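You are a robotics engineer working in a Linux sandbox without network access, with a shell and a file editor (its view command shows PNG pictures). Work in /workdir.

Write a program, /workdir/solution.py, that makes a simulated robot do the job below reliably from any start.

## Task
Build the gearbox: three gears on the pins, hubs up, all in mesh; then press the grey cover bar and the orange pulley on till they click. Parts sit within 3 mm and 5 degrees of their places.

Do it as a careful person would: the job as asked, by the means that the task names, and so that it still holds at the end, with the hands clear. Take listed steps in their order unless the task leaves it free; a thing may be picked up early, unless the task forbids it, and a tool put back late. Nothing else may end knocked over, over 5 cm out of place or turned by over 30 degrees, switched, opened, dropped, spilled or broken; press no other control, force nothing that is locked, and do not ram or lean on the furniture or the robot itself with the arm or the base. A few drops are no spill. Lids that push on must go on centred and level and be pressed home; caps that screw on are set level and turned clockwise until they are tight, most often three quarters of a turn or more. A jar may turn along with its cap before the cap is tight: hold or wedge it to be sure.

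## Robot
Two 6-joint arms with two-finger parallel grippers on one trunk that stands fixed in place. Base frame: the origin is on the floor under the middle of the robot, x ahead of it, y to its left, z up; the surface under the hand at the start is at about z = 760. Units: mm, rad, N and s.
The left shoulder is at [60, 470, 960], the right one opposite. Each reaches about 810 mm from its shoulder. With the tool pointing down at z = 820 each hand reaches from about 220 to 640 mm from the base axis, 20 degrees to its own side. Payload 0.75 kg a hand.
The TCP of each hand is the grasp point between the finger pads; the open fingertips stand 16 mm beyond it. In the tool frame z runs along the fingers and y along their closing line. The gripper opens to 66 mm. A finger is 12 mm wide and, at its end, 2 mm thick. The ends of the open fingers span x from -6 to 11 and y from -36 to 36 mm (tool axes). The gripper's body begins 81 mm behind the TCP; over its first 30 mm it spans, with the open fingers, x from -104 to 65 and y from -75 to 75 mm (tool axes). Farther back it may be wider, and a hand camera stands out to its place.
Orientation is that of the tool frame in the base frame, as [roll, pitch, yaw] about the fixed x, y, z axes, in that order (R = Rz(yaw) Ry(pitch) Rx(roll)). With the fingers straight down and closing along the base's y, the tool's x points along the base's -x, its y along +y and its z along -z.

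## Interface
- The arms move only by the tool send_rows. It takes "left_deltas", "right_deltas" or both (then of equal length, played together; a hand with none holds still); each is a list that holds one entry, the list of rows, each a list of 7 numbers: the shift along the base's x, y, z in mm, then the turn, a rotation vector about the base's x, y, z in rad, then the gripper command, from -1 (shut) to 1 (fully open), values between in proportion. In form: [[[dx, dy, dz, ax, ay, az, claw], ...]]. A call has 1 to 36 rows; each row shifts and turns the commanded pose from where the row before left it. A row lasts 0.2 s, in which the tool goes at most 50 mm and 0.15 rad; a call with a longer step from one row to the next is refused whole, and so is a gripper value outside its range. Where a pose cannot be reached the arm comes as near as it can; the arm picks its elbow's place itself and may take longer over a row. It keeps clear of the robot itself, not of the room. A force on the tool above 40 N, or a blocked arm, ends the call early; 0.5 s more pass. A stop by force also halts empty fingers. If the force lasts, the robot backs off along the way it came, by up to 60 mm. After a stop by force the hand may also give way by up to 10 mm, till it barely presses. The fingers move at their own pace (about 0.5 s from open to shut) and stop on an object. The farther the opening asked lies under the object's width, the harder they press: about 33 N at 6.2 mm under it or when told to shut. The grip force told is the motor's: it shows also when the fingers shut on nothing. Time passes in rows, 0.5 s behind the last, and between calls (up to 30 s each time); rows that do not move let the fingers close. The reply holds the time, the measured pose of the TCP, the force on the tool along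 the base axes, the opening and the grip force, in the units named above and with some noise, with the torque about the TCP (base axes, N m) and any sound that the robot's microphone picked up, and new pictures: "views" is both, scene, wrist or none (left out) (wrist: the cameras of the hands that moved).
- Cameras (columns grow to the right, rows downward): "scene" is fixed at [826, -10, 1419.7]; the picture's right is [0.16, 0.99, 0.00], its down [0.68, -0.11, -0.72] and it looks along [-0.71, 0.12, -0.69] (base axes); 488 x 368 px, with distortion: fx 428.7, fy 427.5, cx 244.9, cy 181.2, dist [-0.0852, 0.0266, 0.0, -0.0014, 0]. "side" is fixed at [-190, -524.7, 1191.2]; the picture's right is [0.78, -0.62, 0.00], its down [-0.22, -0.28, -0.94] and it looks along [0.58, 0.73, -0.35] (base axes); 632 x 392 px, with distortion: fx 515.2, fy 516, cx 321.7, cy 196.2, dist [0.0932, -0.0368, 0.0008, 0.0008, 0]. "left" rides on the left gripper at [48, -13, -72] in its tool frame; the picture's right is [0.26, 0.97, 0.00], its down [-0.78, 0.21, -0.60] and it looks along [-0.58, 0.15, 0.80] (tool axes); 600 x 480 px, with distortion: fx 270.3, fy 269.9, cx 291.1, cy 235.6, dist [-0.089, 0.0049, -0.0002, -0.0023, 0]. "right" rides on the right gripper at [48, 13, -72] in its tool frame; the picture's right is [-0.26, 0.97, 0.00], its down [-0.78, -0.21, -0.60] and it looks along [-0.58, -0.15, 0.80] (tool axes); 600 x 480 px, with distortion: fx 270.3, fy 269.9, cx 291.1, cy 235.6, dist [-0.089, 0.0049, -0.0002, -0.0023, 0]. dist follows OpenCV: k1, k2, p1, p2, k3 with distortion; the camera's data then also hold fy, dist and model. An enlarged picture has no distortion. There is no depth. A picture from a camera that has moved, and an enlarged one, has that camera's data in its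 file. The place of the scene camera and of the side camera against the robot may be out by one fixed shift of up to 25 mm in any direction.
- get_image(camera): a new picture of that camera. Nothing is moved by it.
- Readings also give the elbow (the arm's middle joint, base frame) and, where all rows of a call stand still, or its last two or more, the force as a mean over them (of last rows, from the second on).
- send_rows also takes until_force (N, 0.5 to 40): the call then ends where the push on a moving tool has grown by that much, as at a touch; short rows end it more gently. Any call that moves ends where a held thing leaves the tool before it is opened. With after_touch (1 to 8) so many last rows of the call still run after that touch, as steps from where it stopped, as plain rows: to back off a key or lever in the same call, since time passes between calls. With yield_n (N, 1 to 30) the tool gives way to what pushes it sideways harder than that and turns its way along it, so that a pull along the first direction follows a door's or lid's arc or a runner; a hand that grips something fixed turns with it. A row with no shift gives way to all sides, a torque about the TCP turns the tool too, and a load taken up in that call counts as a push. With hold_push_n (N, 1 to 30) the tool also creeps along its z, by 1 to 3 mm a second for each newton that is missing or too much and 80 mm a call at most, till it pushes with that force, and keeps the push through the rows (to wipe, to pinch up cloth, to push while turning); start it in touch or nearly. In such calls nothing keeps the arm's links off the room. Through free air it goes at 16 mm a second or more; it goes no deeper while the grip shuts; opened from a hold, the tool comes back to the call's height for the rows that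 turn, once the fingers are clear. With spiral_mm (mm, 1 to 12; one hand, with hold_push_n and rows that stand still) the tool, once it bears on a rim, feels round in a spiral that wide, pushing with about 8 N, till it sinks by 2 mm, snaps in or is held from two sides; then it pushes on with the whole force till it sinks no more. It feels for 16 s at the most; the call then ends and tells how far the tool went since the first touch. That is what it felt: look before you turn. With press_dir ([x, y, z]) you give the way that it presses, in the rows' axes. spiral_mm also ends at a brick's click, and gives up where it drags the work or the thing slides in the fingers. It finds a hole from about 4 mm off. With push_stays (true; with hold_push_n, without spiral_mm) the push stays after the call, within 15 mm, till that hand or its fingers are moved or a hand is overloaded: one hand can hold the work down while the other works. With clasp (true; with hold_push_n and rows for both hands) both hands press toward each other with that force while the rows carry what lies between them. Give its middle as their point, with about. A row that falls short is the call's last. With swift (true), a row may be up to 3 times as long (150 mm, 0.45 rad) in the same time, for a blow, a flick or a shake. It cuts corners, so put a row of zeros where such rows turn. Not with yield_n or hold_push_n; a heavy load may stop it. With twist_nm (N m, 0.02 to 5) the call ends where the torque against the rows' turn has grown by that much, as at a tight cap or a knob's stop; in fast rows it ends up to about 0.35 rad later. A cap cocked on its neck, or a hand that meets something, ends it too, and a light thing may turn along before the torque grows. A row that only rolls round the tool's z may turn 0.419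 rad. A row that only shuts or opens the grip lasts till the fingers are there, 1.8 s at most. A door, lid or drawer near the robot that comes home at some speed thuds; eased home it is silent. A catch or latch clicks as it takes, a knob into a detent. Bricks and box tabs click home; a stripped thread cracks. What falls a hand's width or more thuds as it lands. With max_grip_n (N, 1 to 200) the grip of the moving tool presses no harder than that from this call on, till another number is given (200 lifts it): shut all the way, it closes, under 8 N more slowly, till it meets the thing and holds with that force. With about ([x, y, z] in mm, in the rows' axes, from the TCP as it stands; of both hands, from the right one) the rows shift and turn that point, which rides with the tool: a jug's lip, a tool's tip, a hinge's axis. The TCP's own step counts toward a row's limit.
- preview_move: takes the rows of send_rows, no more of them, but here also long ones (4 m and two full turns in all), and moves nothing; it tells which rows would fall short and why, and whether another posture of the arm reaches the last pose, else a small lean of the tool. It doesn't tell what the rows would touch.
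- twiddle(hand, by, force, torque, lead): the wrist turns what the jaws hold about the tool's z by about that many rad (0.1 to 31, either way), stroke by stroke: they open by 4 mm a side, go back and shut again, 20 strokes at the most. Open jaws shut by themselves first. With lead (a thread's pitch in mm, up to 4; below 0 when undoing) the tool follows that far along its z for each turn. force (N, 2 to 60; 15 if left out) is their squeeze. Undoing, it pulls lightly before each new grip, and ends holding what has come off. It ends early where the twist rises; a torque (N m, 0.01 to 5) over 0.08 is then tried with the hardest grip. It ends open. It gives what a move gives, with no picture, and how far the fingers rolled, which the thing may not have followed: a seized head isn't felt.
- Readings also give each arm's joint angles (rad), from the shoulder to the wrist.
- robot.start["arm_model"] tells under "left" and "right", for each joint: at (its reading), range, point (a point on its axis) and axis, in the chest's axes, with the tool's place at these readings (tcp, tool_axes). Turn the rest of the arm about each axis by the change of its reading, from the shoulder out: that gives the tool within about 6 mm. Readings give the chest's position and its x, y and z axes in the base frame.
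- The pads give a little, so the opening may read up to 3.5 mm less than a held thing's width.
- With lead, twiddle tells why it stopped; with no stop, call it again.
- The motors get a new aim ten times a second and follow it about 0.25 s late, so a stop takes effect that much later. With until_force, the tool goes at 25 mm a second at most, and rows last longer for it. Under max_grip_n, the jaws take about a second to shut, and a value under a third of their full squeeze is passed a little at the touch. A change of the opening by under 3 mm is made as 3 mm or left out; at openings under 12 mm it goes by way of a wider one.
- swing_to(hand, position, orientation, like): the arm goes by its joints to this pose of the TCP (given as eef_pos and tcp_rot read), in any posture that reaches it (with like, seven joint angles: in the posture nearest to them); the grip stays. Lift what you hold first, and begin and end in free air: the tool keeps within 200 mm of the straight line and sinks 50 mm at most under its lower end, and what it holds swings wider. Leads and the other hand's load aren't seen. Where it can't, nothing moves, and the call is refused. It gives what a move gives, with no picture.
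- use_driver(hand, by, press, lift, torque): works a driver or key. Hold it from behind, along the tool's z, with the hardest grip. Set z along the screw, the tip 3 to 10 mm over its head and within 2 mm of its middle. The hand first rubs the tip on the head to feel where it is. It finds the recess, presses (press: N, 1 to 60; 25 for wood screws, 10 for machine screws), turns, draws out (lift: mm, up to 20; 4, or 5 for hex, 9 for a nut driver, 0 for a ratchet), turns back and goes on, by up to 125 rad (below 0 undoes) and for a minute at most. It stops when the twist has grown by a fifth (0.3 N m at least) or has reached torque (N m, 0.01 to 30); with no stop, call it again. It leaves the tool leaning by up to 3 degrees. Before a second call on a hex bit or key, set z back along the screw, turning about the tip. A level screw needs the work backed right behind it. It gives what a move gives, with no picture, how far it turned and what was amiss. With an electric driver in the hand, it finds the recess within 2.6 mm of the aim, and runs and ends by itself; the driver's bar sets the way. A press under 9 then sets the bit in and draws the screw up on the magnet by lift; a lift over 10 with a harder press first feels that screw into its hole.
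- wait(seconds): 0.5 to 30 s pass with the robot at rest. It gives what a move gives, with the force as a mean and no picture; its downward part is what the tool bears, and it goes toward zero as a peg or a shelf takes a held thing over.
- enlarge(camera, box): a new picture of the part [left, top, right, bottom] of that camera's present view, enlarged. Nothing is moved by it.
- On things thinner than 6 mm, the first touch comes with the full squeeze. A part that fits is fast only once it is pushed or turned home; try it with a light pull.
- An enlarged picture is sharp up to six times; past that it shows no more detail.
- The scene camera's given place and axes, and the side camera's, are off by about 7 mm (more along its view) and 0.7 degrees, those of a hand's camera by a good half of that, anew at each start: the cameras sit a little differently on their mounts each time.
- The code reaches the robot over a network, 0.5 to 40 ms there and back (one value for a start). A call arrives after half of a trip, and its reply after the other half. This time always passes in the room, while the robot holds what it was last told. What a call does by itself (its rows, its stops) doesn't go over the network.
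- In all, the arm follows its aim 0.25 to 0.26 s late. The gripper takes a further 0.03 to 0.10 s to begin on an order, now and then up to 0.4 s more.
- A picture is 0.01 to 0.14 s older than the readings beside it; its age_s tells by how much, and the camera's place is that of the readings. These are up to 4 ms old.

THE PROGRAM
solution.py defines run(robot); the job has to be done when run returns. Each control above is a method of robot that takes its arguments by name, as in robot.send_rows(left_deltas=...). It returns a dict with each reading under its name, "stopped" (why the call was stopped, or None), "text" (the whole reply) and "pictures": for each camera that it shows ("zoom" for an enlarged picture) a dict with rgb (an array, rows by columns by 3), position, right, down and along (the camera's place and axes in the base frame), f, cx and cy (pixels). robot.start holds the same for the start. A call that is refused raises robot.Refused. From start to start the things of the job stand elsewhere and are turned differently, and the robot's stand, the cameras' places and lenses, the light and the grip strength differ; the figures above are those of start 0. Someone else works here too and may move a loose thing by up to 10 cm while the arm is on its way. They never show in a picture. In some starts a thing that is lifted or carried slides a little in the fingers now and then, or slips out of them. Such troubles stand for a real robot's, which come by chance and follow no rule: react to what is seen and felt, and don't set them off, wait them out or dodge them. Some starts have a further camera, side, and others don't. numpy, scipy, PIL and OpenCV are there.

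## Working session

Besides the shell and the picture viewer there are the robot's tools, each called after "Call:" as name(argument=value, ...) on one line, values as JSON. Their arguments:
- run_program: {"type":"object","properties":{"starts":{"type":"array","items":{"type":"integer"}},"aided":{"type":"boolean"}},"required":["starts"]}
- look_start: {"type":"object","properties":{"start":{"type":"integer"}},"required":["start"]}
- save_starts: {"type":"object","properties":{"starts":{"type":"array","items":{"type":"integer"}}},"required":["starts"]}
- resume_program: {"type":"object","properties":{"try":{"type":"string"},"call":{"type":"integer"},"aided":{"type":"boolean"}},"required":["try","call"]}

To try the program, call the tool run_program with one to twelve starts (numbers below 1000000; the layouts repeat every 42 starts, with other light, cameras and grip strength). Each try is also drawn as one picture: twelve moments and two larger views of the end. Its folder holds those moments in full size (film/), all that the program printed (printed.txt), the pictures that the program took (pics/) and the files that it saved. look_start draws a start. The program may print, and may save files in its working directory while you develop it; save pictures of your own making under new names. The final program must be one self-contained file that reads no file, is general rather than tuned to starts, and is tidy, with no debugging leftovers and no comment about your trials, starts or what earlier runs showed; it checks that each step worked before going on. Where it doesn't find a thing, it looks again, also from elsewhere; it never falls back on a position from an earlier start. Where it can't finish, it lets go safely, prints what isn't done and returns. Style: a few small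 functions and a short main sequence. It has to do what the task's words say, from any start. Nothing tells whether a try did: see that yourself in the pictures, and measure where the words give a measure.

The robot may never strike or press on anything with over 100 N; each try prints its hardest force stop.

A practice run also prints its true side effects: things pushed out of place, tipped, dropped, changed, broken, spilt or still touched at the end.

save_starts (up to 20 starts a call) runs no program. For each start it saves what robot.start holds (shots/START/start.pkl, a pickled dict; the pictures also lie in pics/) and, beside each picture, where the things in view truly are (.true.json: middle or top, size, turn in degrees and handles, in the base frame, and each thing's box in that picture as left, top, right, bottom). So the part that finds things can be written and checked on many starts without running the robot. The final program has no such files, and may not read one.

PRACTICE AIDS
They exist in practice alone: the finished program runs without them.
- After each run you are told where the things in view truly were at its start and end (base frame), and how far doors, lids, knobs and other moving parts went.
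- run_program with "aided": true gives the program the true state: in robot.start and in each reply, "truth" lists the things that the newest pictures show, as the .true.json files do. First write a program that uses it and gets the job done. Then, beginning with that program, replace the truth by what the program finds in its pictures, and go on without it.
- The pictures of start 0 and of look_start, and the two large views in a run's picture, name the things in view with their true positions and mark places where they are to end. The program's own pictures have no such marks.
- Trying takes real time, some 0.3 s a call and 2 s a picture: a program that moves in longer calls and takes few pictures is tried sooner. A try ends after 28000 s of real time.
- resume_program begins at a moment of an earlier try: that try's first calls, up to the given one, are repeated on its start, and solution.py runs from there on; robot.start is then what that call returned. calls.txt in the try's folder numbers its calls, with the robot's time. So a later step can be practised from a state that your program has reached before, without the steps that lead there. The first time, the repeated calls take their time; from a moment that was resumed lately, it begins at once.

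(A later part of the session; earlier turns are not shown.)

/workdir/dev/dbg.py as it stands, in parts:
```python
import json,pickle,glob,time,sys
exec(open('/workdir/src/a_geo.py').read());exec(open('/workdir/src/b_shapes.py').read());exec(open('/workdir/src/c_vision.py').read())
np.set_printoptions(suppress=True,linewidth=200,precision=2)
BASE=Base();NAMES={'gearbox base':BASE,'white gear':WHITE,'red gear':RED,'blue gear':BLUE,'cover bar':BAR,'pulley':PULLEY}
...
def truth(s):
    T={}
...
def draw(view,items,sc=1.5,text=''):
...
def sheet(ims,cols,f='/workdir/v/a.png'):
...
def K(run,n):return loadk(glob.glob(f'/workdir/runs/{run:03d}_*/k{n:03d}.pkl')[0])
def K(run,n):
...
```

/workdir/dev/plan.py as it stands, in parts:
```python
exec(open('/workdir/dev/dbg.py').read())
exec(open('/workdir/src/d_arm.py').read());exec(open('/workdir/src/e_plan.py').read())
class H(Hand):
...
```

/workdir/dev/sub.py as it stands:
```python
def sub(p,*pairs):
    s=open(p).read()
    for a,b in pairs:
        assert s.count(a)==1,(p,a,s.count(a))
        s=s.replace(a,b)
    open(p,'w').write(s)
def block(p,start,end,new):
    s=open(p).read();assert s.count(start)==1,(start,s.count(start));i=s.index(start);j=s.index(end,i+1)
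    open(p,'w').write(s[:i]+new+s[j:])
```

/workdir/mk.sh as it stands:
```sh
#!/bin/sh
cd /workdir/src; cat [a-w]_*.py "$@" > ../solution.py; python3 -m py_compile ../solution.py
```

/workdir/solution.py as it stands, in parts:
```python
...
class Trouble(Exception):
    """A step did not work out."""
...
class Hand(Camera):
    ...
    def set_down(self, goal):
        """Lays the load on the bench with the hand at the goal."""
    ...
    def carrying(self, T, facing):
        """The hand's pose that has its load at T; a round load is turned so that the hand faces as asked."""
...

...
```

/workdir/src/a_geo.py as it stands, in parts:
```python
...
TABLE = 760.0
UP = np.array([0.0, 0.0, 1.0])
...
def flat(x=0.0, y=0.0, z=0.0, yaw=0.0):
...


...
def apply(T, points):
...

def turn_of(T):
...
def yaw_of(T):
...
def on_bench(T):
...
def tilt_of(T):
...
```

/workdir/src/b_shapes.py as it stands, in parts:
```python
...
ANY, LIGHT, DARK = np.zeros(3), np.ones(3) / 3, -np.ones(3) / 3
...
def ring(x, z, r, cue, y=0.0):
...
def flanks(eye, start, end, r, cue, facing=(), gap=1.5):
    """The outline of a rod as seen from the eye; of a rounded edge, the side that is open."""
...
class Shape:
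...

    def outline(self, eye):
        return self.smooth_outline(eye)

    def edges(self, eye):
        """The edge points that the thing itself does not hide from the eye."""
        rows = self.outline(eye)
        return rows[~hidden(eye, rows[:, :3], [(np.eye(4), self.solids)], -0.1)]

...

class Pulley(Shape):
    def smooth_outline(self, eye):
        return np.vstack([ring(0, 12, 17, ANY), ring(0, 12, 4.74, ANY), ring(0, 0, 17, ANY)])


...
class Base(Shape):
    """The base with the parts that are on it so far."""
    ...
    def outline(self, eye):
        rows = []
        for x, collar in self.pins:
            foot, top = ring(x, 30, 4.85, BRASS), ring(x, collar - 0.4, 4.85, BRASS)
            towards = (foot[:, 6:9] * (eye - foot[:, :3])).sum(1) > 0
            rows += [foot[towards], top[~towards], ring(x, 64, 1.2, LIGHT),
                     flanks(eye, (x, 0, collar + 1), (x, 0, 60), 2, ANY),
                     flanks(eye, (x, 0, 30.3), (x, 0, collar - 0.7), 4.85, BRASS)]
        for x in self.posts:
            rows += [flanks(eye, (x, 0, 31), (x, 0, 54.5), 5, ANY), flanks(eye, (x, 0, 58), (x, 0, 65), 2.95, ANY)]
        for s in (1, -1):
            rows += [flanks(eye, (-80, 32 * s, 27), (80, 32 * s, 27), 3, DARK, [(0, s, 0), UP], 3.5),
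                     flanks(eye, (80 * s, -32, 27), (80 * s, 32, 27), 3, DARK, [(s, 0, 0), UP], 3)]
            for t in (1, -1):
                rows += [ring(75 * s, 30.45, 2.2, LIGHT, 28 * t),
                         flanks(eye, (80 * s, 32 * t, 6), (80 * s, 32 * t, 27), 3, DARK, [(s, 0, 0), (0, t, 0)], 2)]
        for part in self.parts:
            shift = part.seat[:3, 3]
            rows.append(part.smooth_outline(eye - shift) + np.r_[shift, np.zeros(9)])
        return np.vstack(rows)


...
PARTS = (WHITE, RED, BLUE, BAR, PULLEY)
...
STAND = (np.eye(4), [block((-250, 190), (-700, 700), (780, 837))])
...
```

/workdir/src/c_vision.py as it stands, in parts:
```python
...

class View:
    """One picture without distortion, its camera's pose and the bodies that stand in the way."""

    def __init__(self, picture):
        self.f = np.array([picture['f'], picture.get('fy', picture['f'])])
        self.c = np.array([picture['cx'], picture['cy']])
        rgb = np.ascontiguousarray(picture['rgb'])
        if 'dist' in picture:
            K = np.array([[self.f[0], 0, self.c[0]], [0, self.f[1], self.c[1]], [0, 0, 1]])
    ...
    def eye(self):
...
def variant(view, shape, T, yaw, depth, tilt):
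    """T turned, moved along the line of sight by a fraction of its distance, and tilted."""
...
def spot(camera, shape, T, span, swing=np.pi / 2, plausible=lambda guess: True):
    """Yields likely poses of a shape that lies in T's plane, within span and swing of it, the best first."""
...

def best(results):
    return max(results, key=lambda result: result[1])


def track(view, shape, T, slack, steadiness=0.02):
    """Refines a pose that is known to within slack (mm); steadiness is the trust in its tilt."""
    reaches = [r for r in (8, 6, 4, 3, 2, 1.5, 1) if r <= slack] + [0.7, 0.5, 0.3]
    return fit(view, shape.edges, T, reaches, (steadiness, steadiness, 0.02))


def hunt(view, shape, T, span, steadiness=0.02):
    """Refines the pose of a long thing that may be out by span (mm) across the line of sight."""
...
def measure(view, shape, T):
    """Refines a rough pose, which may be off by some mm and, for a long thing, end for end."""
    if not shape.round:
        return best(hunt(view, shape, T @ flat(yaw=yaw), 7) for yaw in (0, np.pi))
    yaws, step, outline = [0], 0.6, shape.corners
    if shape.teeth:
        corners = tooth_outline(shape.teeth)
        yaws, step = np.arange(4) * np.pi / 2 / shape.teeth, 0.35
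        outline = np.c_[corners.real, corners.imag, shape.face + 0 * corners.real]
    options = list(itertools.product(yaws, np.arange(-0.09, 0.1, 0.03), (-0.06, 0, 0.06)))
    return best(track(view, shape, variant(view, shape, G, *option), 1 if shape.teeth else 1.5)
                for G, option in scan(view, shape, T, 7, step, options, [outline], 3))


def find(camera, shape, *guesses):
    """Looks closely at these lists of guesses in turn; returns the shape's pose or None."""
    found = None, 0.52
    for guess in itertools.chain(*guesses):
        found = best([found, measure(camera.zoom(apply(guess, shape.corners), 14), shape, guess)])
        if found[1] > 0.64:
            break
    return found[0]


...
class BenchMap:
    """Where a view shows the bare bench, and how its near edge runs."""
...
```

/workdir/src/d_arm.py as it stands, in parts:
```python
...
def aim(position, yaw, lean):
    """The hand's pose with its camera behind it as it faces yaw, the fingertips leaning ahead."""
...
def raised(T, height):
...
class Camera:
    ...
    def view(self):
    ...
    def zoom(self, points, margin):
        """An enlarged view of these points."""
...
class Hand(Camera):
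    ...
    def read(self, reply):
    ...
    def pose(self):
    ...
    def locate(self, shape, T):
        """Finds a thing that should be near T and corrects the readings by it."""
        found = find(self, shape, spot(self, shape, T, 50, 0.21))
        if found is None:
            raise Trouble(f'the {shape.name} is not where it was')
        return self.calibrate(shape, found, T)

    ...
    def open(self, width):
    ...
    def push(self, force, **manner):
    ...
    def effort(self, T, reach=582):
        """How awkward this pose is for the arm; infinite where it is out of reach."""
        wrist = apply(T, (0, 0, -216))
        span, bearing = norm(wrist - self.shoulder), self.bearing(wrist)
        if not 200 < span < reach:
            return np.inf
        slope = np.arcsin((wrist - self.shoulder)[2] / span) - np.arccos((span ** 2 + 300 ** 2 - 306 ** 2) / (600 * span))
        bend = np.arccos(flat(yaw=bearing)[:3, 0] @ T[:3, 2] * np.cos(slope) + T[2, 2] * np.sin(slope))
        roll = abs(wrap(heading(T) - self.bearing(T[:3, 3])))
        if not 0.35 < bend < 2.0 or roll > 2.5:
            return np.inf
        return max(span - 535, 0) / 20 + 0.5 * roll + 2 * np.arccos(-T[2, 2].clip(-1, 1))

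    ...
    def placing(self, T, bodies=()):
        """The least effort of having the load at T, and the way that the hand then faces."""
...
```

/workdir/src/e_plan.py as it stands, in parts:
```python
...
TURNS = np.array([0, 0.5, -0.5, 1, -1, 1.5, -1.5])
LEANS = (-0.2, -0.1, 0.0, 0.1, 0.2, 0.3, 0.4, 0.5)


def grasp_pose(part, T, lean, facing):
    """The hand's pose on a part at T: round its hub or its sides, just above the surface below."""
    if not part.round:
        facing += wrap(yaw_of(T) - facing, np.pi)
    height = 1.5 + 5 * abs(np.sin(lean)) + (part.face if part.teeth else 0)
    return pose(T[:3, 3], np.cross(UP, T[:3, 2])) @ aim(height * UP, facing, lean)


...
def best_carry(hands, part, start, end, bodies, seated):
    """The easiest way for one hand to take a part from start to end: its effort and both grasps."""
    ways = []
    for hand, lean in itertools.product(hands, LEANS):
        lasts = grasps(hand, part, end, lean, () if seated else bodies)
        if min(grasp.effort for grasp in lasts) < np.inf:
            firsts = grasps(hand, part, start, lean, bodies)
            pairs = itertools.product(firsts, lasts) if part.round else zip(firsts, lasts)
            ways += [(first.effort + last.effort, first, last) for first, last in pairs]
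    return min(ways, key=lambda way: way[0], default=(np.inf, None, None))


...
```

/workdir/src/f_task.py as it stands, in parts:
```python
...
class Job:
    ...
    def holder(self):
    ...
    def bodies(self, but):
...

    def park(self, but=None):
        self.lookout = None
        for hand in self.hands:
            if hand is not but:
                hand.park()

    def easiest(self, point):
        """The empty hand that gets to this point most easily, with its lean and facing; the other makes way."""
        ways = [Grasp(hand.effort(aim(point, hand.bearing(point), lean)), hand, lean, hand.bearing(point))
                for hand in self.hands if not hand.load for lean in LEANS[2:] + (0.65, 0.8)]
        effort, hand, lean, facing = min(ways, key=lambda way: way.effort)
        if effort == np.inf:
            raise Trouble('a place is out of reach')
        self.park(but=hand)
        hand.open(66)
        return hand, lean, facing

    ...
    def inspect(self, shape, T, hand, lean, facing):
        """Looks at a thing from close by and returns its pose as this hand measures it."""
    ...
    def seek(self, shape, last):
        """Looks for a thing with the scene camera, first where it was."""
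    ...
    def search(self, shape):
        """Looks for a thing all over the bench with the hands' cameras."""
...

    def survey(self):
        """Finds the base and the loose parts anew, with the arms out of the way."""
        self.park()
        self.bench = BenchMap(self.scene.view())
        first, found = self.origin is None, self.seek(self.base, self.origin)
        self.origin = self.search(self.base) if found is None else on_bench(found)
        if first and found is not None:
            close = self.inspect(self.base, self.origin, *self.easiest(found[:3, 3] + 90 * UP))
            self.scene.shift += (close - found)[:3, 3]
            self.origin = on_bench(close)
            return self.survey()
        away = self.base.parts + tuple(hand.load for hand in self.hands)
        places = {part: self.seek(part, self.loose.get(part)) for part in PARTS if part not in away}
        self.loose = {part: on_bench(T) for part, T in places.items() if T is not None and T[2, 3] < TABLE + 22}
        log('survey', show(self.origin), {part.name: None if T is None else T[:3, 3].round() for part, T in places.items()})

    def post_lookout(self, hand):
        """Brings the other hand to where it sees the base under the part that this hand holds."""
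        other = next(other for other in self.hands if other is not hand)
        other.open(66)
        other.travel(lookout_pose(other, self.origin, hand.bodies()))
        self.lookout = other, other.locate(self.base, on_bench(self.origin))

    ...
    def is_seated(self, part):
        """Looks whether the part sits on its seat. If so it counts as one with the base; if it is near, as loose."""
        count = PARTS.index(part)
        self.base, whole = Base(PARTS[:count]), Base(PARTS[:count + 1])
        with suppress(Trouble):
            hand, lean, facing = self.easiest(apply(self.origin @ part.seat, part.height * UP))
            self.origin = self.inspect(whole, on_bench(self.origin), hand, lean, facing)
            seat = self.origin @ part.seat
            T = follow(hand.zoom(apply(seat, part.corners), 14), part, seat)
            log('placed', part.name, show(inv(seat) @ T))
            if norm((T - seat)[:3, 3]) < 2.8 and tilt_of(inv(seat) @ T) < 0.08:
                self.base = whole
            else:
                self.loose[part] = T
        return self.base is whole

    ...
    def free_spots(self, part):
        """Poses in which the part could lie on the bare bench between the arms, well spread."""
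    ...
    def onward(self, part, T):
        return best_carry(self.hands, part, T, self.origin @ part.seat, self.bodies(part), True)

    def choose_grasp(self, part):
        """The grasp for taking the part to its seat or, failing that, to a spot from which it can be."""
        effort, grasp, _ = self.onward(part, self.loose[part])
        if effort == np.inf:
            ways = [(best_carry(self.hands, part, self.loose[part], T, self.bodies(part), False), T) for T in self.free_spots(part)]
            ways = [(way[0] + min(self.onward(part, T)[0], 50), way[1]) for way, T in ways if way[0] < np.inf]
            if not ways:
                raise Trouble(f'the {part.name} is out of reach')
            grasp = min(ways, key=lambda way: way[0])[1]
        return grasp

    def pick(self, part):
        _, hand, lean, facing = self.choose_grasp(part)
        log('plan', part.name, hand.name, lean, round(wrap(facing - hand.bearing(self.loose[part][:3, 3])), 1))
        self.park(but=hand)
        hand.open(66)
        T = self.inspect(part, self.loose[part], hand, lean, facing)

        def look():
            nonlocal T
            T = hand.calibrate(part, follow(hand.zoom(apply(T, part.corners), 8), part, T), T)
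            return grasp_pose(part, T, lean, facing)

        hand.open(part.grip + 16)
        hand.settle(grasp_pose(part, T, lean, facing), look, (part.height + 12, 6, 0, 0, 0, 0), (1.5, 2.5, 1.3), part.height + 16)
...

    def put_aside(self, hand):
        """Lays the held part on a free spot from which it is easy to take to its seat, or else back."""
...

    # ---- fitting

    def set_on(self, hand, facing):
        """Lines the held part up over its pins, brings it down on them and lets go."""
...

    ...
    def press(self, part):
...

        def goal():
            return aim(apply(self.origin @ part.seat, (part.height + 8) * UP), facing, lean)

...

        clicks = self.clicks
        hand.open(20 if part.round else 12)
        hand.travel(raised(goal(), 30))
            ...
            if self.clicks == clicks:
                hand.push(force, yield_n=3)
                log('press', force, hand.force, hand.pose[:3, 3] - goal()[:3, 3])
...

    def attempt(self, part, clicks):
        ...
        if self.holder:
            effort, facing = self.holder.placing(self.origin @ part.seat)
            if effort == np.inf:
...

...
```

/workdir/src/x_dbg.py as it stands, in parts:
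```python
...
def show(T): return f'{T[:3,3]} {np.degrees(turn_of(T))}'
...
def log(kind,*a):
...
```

View /workdir/v/a.png

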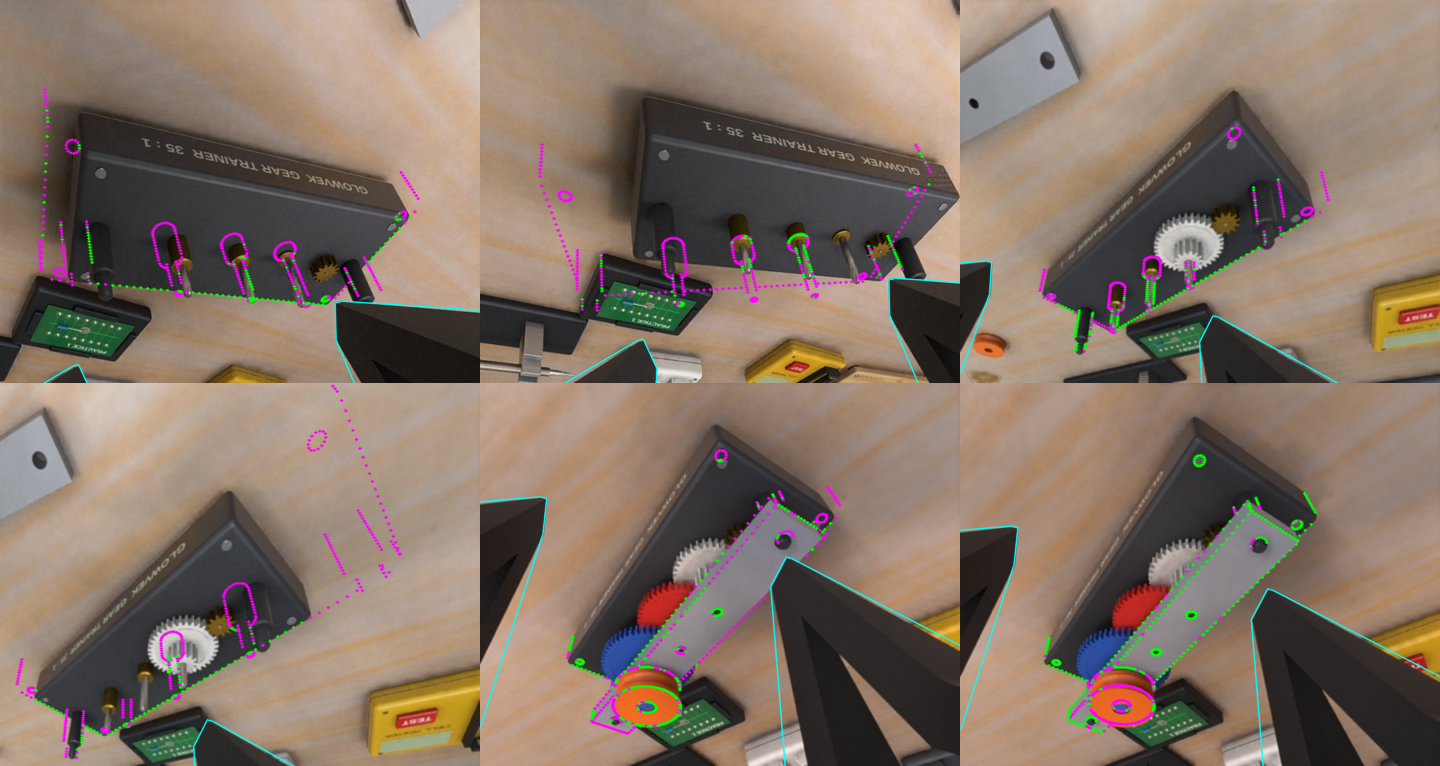

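```bash
cd /workdir && cat > dev/reg4.py <<'EOF'
# acquisition of the base from the first guess of each find
exec(open('/workdir/dev/dbg.py').read())
import os
def cases(runs):
  out=[]
  for R in runs:
    prev=None
    for f in sorted(glob.glob(f'/workdir/runs/{R}/k*.pkl')):
        k=pickle.load(open(f,'rb'))
        ok=k['kind']=='measure' and k['name']=='base' and k['pose'][2,3]<1250
        if ok and not(prev is not None and norm(prev-k['pose'][:3,3])<3):out.append((R,int(f[-7:-4])))
        prev=k['pose'][:3,3] if ok else None
  return out
if __name__=='__main__':
  C=cases([os.path.basename(p) for a in sys.argv[3:] for p in sorted(glob.glob(f'/workdir/runs/{a}'))])
  C=[c for c in C if K(*c)[2]['q']<float(sys.argv[1]) or hash(c[1])%int(sys.argv[2])==0]
  Q=[];t=time.time()
  for R,n in C:
    v,sh,k=K(R,n);T,q=measure(v,sh,k['T0']);Q.append((q,k['q']))
    if q<.66 or k['q']<.66 or norm((T-k['T'])[:3,3])>2:print(R,n,len(sh.parts),f"{k['q']:.2f}->{q:.2f}",(T-k['T'])[:3,3].round(1),(T-k['T0'])[:3,3].round(1),apply(inv(T),v.eye).round())
  print(len(C),np.mean(Q,0),(time.time()-t)/len(C),'s each')
EOF
python3 - <<'EOF'
exec(open('dev/sub.py').read())
sub('src/b_shapes.py',("""            for t in (1, -1):
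                rows += [ring(75""","""            if s * eye[1] - 35 > 0.3 * eye[2]:
                rows += [flanks(eye, (-80, 32 * s, 3), (80, 32 * s, 3), 3, DARK, [(0, s, 0), -UP], 3.5)]
            for t in (1, -1):
                rows += [ring(75"""))
EOF
python3 dev/reg4.py 0.7 4 '024*' '028*' > /tmp/a.txt & python3 dev/reg3.py 024_start1 024_start2 024_start3 024_start4 > /tmp/b.txt; wait; cat /tmp/a.txt /tmp/b.txt
```

```text
024_start1 100 3 0.38->0.60 [-0.2  0.2  0.1] [-5.  10.5  2. ] [ 120. -261.  291.]
024_start2 90 3 0.64->0.70 [-0. -0. -0.] [-7.2 -2.5  9.7] [ -24. -255.  234.]
024_start3 1 0 0.68->0.65 [ 0.2 -0.  -0.2] [  2.3  -5.9 -10.8] [-64. -63. 212.]
024_start4 73 2 0.68->0.65 [-0.  -0.  -0.1] [ 0.8  5.1 -0.8] [124.   8. 208.]
028_start10 161 5 0.64->0.65 [-0.  0. -0.] [-4.2  2.8  0.8] [ 49. -75. 187.]
028_start6 111 4 0.61->0.67 [-0.   0.1  0. ] [-10.9  -6.7   1.7] [-76. -70. 201.]
028_start6 148 5 0.51->0.47 [ 0.1  0.  -0. ] [-9.5 -3.   4.7] [-116.  -77.  194.]
028_start6 155 5 0.62->0.61 [-0.  0.  0.] [-8.1 -5.6 -0.6] [-123.  -82.  205.]
028_start7 100 4 0.41->0.43 [ 0.   1.7 -0. ] [-6.5 -6.9 24.8] [-16.  46. 161.]
028_start8 135 4 0.19->0.15 [ 2.5 -0.4 -0.7] [-1.   0.7 10.3] [102.  72. 154.]
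028_start9 1 0 0.27->0.26 [-0.2 -0.3  0.3] [-2.3 -1.1  1.8] [  95. -109.  171.]
028_start9 56 1 0.33->0.31 [-0.1  0.2 -0. ] [ 1.8 -5.1 -2.7] [-122. -107.  174.]
028_start9 152 3 0.18->0.15 [ 2.1 -0.5 -1.3] [13.5  1.8  2.6] [  29. -135.  202.]
028_start9 188 4 0.77->0.73 [ 3.2 -2.1 -1.8] [ 14.3 -11.4  -9.1] [-160. -119.  185.]
028_start9 201 4 0.17->0.20 [12.5  5.3 -2.2] [-2.3 10.7 -4. ] [-84. 108. 206.]
028_start9 219 5 0.67->0.60 [-0.5 -0.3  0.1] [-3.9  3.5 -0.2] [  66. -111.  182.]
45 [0.67 0.68] 1.2073140568203395 s each
024_start1 171 pulley new [-2.1  0.3  0.3] 0.84 old [-2.   0.2  0. ] 0.86 1.5s
024_start2 68 blue gear new [-2.  -1.4  0.3] 0.68 old [-1.9 -1.  -0.1] 0.60 1.1s
024_start3 15 white gear new [-1.4  2.   1.9] 0.73 old [-1.4  2.   1.8] 0.70 1.3s
024_start3 49 red gear new [-2.3  1.8  1.2] 0.75 old [-2.3  1.7  0.9] 0.78 1.2s
128 mean [-0.12  0.09  0.56 -0.06 -0.06  0.69] sd [0.59 0.62 0.44 0.59 1.19 1.21] q [0.77 0.76] [0.65 0.6 ]
```

```bash
cd /workdir && cat > /tmp/t.py <<'EOF'
exec(open('/workdir/dev/dbg.py').read())
ims=[]
for R,n in (('028_start6',148),('028_start7',100),('028_start8',135),('028_start9',1),('028_start9',56),('028_start9',152),('028_start9',201),('028_start9',219),('028_start6',155)):
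    v,sh,k=K(R,n);T0=k['T0'];res=[]
    for yaw in (0,np.pi):
      for d in (-.08,-.04,0,.04,.08):
        r=hunt(v,sh,variant(v,sh,T0,yaw,d,0),7);res.append(r)
    T,q=best(res);print(R,n,[round(r[1],2) for r in res],(inv(v.pose)@T-inv(v.pose)@T0)[:3,3].round(1),np.degrees(turn_of(inv(T0)@T)).round(1))
    ims.append(draw(v,[(sh,T)],.75))
sheet(ims,3)
EOF
python3 /tmp/t.py
```

```text
028_start6 148 [np.float64(0.39), np.float64(0.48), np.float64(0.47), np.float64(0.47), np.float64(0.49), np.float64(0.21), np.float64(0.32), np.float64(0.35), np.float64(0.41), np.float64(0.21)] [-9.4 -1.2 -4.7] [-0.8  1.7 -2.2]
028_start7 100 [np.float64(0.41), np.float64(0.41), np.float64(0.41), np.float64(0.38), np.float64(0.3), np.float64(0.42), np.float64(0.44), np.float64(0.43), np.float64(0.37), np.float64(0.35)] [  0.6  10.3 -23.8] [  -1.3   -1.7 -179.6]
028_start8 135 [np.float64(0.37), np.float64(0.35), np.float64(0.15), np.float64(0.22), np.float64(0.85), np.float64(0.18), np.float64(0.16), np.float64(0.15), np.float64(0.19), np.float64(0.57)] [-11.1   5.3   3.1] [0.5 1.2 7.9]
028_start9 1 [np.float64(0.2), np.float64(0.23), np.float64(0.26), np.float64(0.66), np.float64(0.66), np.float64(0.23), np.float64(0.23), np.float64(0.24), np.float64(0.42), np.float64(0.43)] [ 7.7 -5.6 19. ] [-2.6 -1.9 -3.9]
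028_start9 56 [np.float64(0.25), np.float64(0.23), np.float64(0.31), np.float64(0.67), np.float64(0.66), np.float64(0.21), np.float64(0.23), np.float64(0.28), np.float64(0.54), np.float64(0.52)] [-1.5 -2.3 20.1] [-2.4  2.   1.8]
028_start9 152 [np.float64(0.1), np.float64(0.14), np.float64(0.14), np.float64(0.14), np.float64(0.13), np.float64(0.12), np.float64(0.16), np.float64(0.15), np.float64(0.16), np.float64(0.16)] [13.6  2.2 13.3] [  -2.6    3.1 -179. ]
028_start9 201 [np.float64(0.16), np.float64(0.16), np.float64(0.16), np.float64(0.2), np.float64(0.16), np.float64(0.15), np.float64(0.16), np.float64(0.2), np.float64(0.2), np.float64(0.17)] [ 8.9 -0.7  3.6] [ 0.3 -0.4 -0.9]
028_start9 219 [np.float64(0.58), np.float64(0.6), np.float64(0.6), np.float64(0.6), np.float64(0.35), np.float64(0.41), np.float64(0.41), np.float64(0.41), np.float64(0.42), np.float64(0.31)] [ 5.  -1.4 -0.9] [ 0.4 -0.3 -0.2]
028_start6 155 [np.float64(0.5), np.float64(0.53), np.float64(0.61), np.float64(0.52), np.float64(0.53), np.float64(0.26), np.float64(0.3), np.float64(0.42), np.float64(0.42), np.float64(0.3)] [-9.4 -2.6 -1.3] [ 0.  -0.1  0.7]
```

View /workdir/v/a.png

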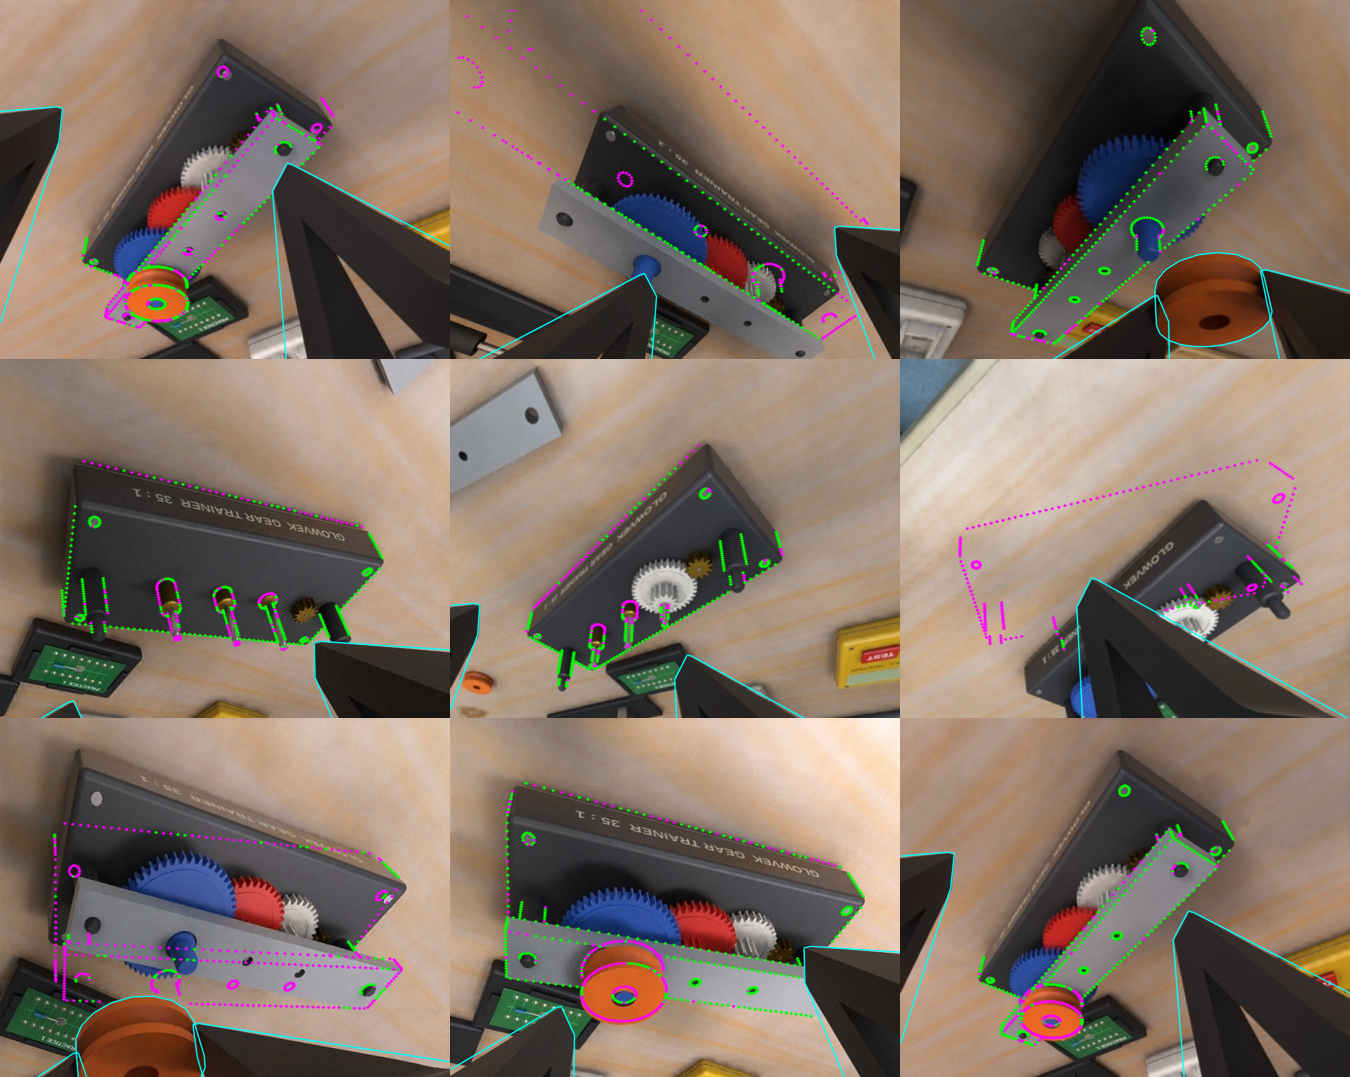

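```bash
cd /workdir && python3 - <<'EOF'
exec(open('dev/sub.py').read())
sub('src/b_shapes.py',("""            if s * eye[1] - 35 > 0.3 * eye[2]:
                rows += [flanks(eye, (-80, 32 * s, 3), (80, 32 * s, 3), 3, DARK, [(0, s, 0), -UP], 3.5)]
""",""),
("""class Pulley(Shape):
    def smooth_outline(self, eye):""","""class Pulley(Shape):
    def outline(self, eye):"""),
("""    def outline(self, eye):
        return self.smooth_outline(eye)
""",'''    def outline(self, eye):
        return self.fixed_outline(eye)

    def fixed_outline(self, eye):
        """The edge points that help to place the base once the thing is on it."""
        return np.zeros((0, 12))
'''))
s=open('src/b_shapes.py').read().replace('smooth_outline','fixed_outline');open('src/b_shapes.py','w').write(s)
p='src/c_vision.py'
block(p,'def best(','def track(','''def best(results, enough=1.0):
    """The best of these pairs of a pose and its quality, or the first that is good enough."""
    found = None, -1.0
    for result in results:
        found = max(found, result, key=lambda pair: pair[1])
        if found[1] > enough:
            break
    return found


''')
sub(p,("""        return best(hunt(view, shape, T @ flat(yaw=yaw), 7) for yaw in (0, np.pi))
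""","""        return best((best(hunt(view, shape, variant(view, shape, T, yaw, depth, 0), 7) for yaw in (0, np.pi))
                     for depth in (0, 0.06, -0.06)), SURE)
"""),
("""    found = None, 0.52
    for guess in itertools.chain(*guesses):
        found = best([found, measure(camera.zoom(apply(guess, shape.corners), 14), shape, guess)])
        if found[1] > 0.64:
            break
    return found[0]
""","""    T, quality = best((measure(camera.zoom(apply(guess, shape.corners), 14), shape, guess)
                       for guess in itertools.chain(*guesses)), SURE)
    return T if quality > LIKELY else None
"""),
("""class View:""","""SURE, LIKELY = 0.64, 0.52  # shares of a model's edges that agree with the picture


class View:"""))
sub('src/d_arm.py',("found = find(self, shape, spot(self, shape, T, 50, 0.21))","found = find(self, shape, [T], spot(self, shape, T, 50, 0.21))"),
("return max(span - 535, 0) / 20 + 0.5 * roll","return max(span - 535, 0) / 20 + max(span - 565, 0) / 4 + 0.5 * roll"))
p='src/f_task.py'
sub(p,("return best_carry(self.hands, part, T, self.origin @ part.seat, self.bodies(part), True)","return best_carry(self.hands, part, T, self.over(part), self.bodies(part), True)"),
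("self.holder.placing(self.origin @ part.seat)","self.holder.placing(self.over(part))"),
("""    def park(self, but=None):""",'''    def over(self, part):
        """The pose over its seat at which a part is lined up."""
        return self.origin @ raised(part.seat, 40)

    def park(self, but=None):'''),
("if norm((T - seat)[:3, 3]) < 2.8 and tilt_of(inv(seat) @ T) < 0.08:","if (abs(inv(seat) @ T)[:3, 3] < (2.5, 2.5, 3.5)).all() and tilt_of(inv(seat) @ T) < 0.08:"),
("hand.open(20 if part.round else 12)","hand.open(16 if part.round else 12)"),
("hand.push(force, yield_n=3)","hand.push(force, yield_n=1)"),
("return aim(apply(self.origin @ part.seat, (part.height + 8) * UP), facing, lean)","return aim(apply(self.origin @ part.seat, (part.height + 8) * UP), facing, lean) @ pose((5 * lean, 0, 0))"))
block(p,'    def survey(','    def post_lookout(','''    def survey(self):
        """Finds the base and the loose parts anew, with the arms out of the way."""
        self.park()
        self.bench = BenchMap(self.scene.view())
        found = self.seek(self.base, self.origin)
        self.origin = self.search(self.base) if found is None else on_bench(found)
        if found is not None and not self.scene.shift.any():
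            close = self.inspect(self.base, self.origin, *self.easiest(found[:3, 3] + 90 * UP))
            self.scene.shift, self.origin = (close - found)[:3, 3], on_bench(close)
            return self.survey()
        away = self.base.parts + tuple(hand.load for hand in self.hands)
        places = {part: self.seek(part, self.loose.get(part)) for part in PARTS if part not in away}
        self.loose = {part: on_bench(T) for part, T in places.items() if T is not None and T[2, 3] < TABLE + 22}
        log('survey', show(self.origin), *[None if T is None else T[:3, 3].round() for part, T in places.items()])

''')
EOF
./mk.sh x_dbg.py; cat dev/plan.py; python3 dev/reg4.py 0.66 1000 '024*' '028*'
```

```text
exec(open('/workdir/dev/dbg.py').read())
exec(open('/workdir/src/d_arm.py').read());exec(open('/workdir/src/e_plan.py').read())
class H(Hand):
    def __init__(s,n):s.name=n;s.shoulder=np.array([60,470 if n=='L' else -470,960.])
hands=[H('L'),H('R')]
for s in range(40):
    T=truth(s);out=[];t=time.time()
    for i,p in enumerate(PARTS):
        bodies=[STAND,(T[BASE],Base(PARTS[:i]).solids)]+[(T[o],o.solids) for o in PARTS[i+1:]]
        e,a,b=best_carry(hands,p,T[p],T[BASE]@p.seat,bodies,True)
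        out.append(f'{e:4.1f} {a.hand.name}{a.lean:4.1f} {wrap(a.facing-a.hand.bearing(T[p][:3,3])):4.1f} {wrap(b.facing-a.hand.bearing((T[BASE]@p.seat)[:3,3])):4.1f}' if e<np.inf else '-'*20)
    print(f'{s:2d}',T[BASE][:2,3],' | '.join(out),f'{time.time()-t:.1f}')
024_start1 100 3 0.38->0.40 [ 2.6  3.2 -4.1] [-2.2 13.4 -2.1] [ 121. -256.  302.]
024_start2 90 3 0.64->0.65 [ 0.  0. -0.] [-7.2 -2.5  9.8] [ -24. -255.  234.]
028_start10 161 5 0.64->0.89 [-0.1 -0.1  0. ] [-4.3  2.7  0.9] [ 50. -75. 187.]
028_start6 111 4 0.61->0.67 [-0.   0.1  0. ] [-10.9  -6.7   1.7] [-76. -70. 201.]
028_start6 148 5 0.51->0.75 [ 4.9 -4.1 -5.9] [-4.7 -7.2 -1.2] [-115.  -83.  203.]
028_start6 155 5 0.62->0.85 [-0. -0. -0.] [-8.1 -5.6 -0.6] [-123.  -82.  205.]
028_start7 100 4 0.41->0.43 [ 0.   1.7 -0. ] [-6.5 -6.9 24.8] [-16.  46. 161.]
028_start8 135 4 0.19->0.85 [15.4 -5.1 -8.9] [11.9 -4.   2.1] [112.  62. 167.]
028_start9 1 0 0.27->0.68 [  9.2  16.8 -13.9] [  7.1  16.  -12.4] [ 103. -132.  183.]
028_start9 56 1 0.33->0.71 [10.2 -5.8 -9.9] [ 12.  -11.1 -12.6] [-119. -114.  192.]
028_start9 152 3 0.18->0.19 [  5.2   0.1 -12.5] [16.5  2.4 -8.5] [  48. -145.  205.]
028_start9 201 4 0.17->0.20 [12.7  3.9  0. ] [-2.1  9.3 -1.8] [  86. -106.  203.]
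12 [0.61 0.41] 2.312621851762136 s each
```

```bash
cd /workdir && cat > dev/plan.py <<'EOF'
exec(open('/workdir/dev/dbg.py').read())
exec(open('/workdir/src/d_arm.py').read());exec(open('/workdir/src/e_plan.py').read())
class H(Hand):
    def __init__(s,n):s.name=n;s.shoulder=np.array([60,470 if n=='L' else -470,960.])
hands=[H('L'),H('R')]
def span(g,p,T):return norm(apply(grasp_pose(p,T,g.lean,g.facing),(0,0,-216))-g.hand.shoulder)
if __name__=='__main__':
 for s in range(40):
    T=truth(s);out=[];t=time.time();show=False
    for i,p in enumerate(PARTS):
        bodies=[STAND,(T[BASE],Base(PARTS[:i]).solids)]+[(T[o],o.solids) for o in PARTS[i+1:]]
        end=T[BASE]@raised(p.seat,40)
        e,a,b=best_carry(hands,p,T[p],end,bodies,True)
        out.append(f'{e:4.1f} {a.hand.name}{a.lean:4.1f} {span(a,p,T[p]):.0f} {span(b,p,end):.0f}' if e<np.inf else '-'*18)
        show|=e==np.inf or max(span(a,p,T[p]),span(b,p,end))>560
    if show:print(f'{s:2d}',T[BASE][:2,3],round(np.degrees(yaw_of(T[BASE]))),' | '.join(out))
EOF
python3 dev/plan.py
```

```text
 1 [448.  96.] -85  0.0 L 0.0 360 527 |  0.4 L 0.1 438 528 |  0.8 L 0.2 473 533 | ------------------ |  4.3 R 0.5 542 566
 2 [394. -11.] -83  1.2 R 0.3 405 532 |  1.2 L 0.3 440 531 |  2.1 L 0.4 382 540 |  4.3 R-0.1 456 564 |  0.5 R 0.1 332 536
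 3 [367.  21.] -108  1.6 R 0.4 498 528 |  1.2 R 0.3 396 523 |  0.8 L 0.2 405 533 |  1.6 L 0.2 511 531 |  3.7 L 0.4 562 493
 6 [375.  47.] -71  2.3 R 0.5 385 525 |  1.6 R 0.4 433 528 |  0.8 L 0.2 375 528 | ------------------ |  1.5 R 0.3 368 533
 7 [393. -41.] -90  0.8 R 0.2 292 530 |  1.6 L 0.4 442 534 |  2.8 L 0.5 370 542 |  3.9 R 0.0 562 555 |  0.0 R 0.0 370 531
10 [481. -90.] -88  1.2 R 0.3 440 529 | ------------------ | ------------------ |  3.7 R 0.5 555 515 | ------------------
12 [477. -17.] -99  2.8 R 0.5 324 540 |  2.9 L 0.5 378 544 |  4.2 L 0.5 458 566 |  3.2 R 0.5 429 540 |  1.3 R 0.3 419 536
14 [464.   8.] 75  1.6 R 0.3 392 544 |  1.9 L 0.4 380 536 |  1.5 L 0.3 430 541 | 11.9 R 0.3 569 579 |  3.5 R 0.5 486 562
17 [446. -78.] -97  2.6 R 0.5 543 474 |  6.1 L 0.5 371 573 | ------------------ |  2.1 R 0.0 503 562 | ------------------
20 [414. -87.] 156  0.2 R 0.0 412 540 |  3.0 R 0.5 544 425 |  2.3 L 0.5 384 535 | ------------------ |  0.5 R 0.0 507 526
21 [464. -15.] -86  2.3 R 0.5 377 530 |  2.3 L 0.5 385 534 |  3.6 L 0.5 372 562 |  3.6 R 0.5 420 549 |  1.2 R 0.3 516 534
22 [461.  28.] -86  3.3 R 0.5 521 561 |  1.5 L 0.3 392 542 |  2.0 L 0.5 461 527 |  2.7 L 0.4 538 543 |  6.9 L 0.5 562 530
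24 [476. -32.] 118  1.4 R 0.3 509 539 |  3.1 L 0.5 453 553 |  2.0 L 0.4 422 543 | ------------------ |  2.2 R 0.4 410 543
25 [380.  28.] -84  1.6 R 0.4 492 536 |  0.4 L 0.1 427 535 |  1.4 L 0.2 298 543 |  5.2 R-0.2 435 570 |  3.5 L 0.5 541 482
26 [450. -30.] -90  1.8 R 0.4 397 531 |  2.3 L 0.5 468 537 |  3.7 L 0.5 386 564 | ------------------ |  0.8 R 0.2 375 534
27 [425. 179.] 95  1.6 L 0.4 526 410 | ------------------ |  2.3 L 0.4 544 372 |  1.3 L 0.0 481 481 | ------------------
28 [ 414. -152.] -13  8.7 R 0.5 582 379 | ------------------ |  3.2 R 0.5 560 402 | ------------------ |  1.6 R 0.4 528 426
29 [481.  -7.] -93  3.2 R 0.5 353 549 |  2.4 L 0.5 469 539 |  3.7 L 0.5 429 564 |  4.3 R 0.5 549 557 |  1.6 R 0.4 458 527
30 [476.  89.] 86  5.7 L 0.5 572 484 | ------------------ |  0.4 L 0.1 354 533 |  2.1 L 0.3 397 537 |  1.2 L 0.3 529 493
31 [493.  18.] 92  2.3 R 0.5 434 534 |  2.5 L 0.4 368 548 |  1.6 L 0.4 460 525 | ------------------ | ------------------
33 [471.  18.] -108  3.7 R 0.5 428 565 |  2.5 R 0.5 379 539 |  2.3 L 0.5 402 532 |  6.2 R 0.5 491 551 |  2.3 L 0.5 450 534
37 [457. -99.] 89  2.9 R 0.3 550 468 | ------------------ |  5.0 L 0.5 463 569 |  3.5 R-0.1 544 541 |  1.5 R 0.2 429 538
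38 [334. -37.] -86  1.8 R 0.3 536 479 |  1.2 L 0.3 453 522 |  2.1 L 0.4 367 532 | ------------------ |  0.0 R 0.0 492 501
```

```bash
cd /workdir && python3 - <<'EOF'
exec(open('dev/sub.py').read())
p='src/f_task.py'
block(p,'    def choose_grasp(','    def pick(','''    def detour(self, part, T):
        """What it adds to the effort to lay the part down at T on its way."""
        return 2 + min(self.onward(part, T)[0], 50)

    def choose_grasp(self, part):
        """The grasp for taking the part to its seat or, where that is awkward, to a better spot first."""
        ways = [self.onward(part, self.loose[part])[:2]]
        for T in self.free_spots(part) if ways[0][0] > AWKWARD else ():
            effort, grasp, _ = best_carry(self.hands, part, self.loose[part], T, self.bodies(part), False)
            if effort < np.inf:
                ways.append((effort + self.detour(part, T), grasp))
        effort, grasp = easiest(ways)
        if effort == np.inf:
            raise Trouble(f'the {part.name} is out of reach')
        return grasp

''')
block(p,'    def put_aside(','    # ---- fitting','''    def deliver(self, hand):
        """Takes the held part to its seat or, where that is awkward, to a better spot; tells whether to its seat."""
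        part = hand.load
        direct, facing = hand.placing(self.over(part))
        ways = [(direct, None), (100, hand.source)]
        for T in self.free_spots(part) if direct > AWKWARD else ():
            effort, turned = hand.placing(T, self.bodies(part))
            if effort < np.inf:
                ways.append((effort + self.detour(part, T), hand.carrying(T, turned)))
        _, aside = easiest(ways)
        if aside is None:
            self.set_on(hand, facing)
        else:
            hand.set_down(aside)
        return aside is None

''')
sub(p,("""            effort, facing = self.holder.placing(self.over(part))
            if effort == np.inf:
                return self.put_aside(self.holder)
            self.set_on(self.holder, facing)
""","""            if not self.deliver(self.holder):
                return False
"""),("effort, hand, lean, facing = min(ways, key=lambda way: way.effort)","effort, hand, lean, facing = easiest(ways)"))
s=open(p).read().replace('self.easiest(','self.send_for(').replace('def easiest(self','def send_for(self');open(p,'w').write(s)
s=open(p).read().replace('send_for','stance');open(p,'w').write(s)
p='src/e_plan.py'
sub(p,("LEANS = (","AWKWARD = 6.0\nLEANS = ("),
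("def grasp_pose(",'''def easiest(ways):
    """Of these ways, each a tuple that begins with its effort, the one with the least."""
    return min(ways, key=lambda way: way[0])


def grasp_pose('''),
("return min(ways, key=lambda way: way[0], default=(np.inf, None, None))","return easiest(ways + [(np.inf, None, None)])"))
s=open(p).read().replace('min(ways, key=lambda way: way[0])[1]','easiest(ways)[1]');open(p,'w').write(s)
EOF
./mk.sh x_dbg.py; python3 -m pyflakes solution.py 2>&1 | head
```

```text
python3.13: No module named pyflakes
```

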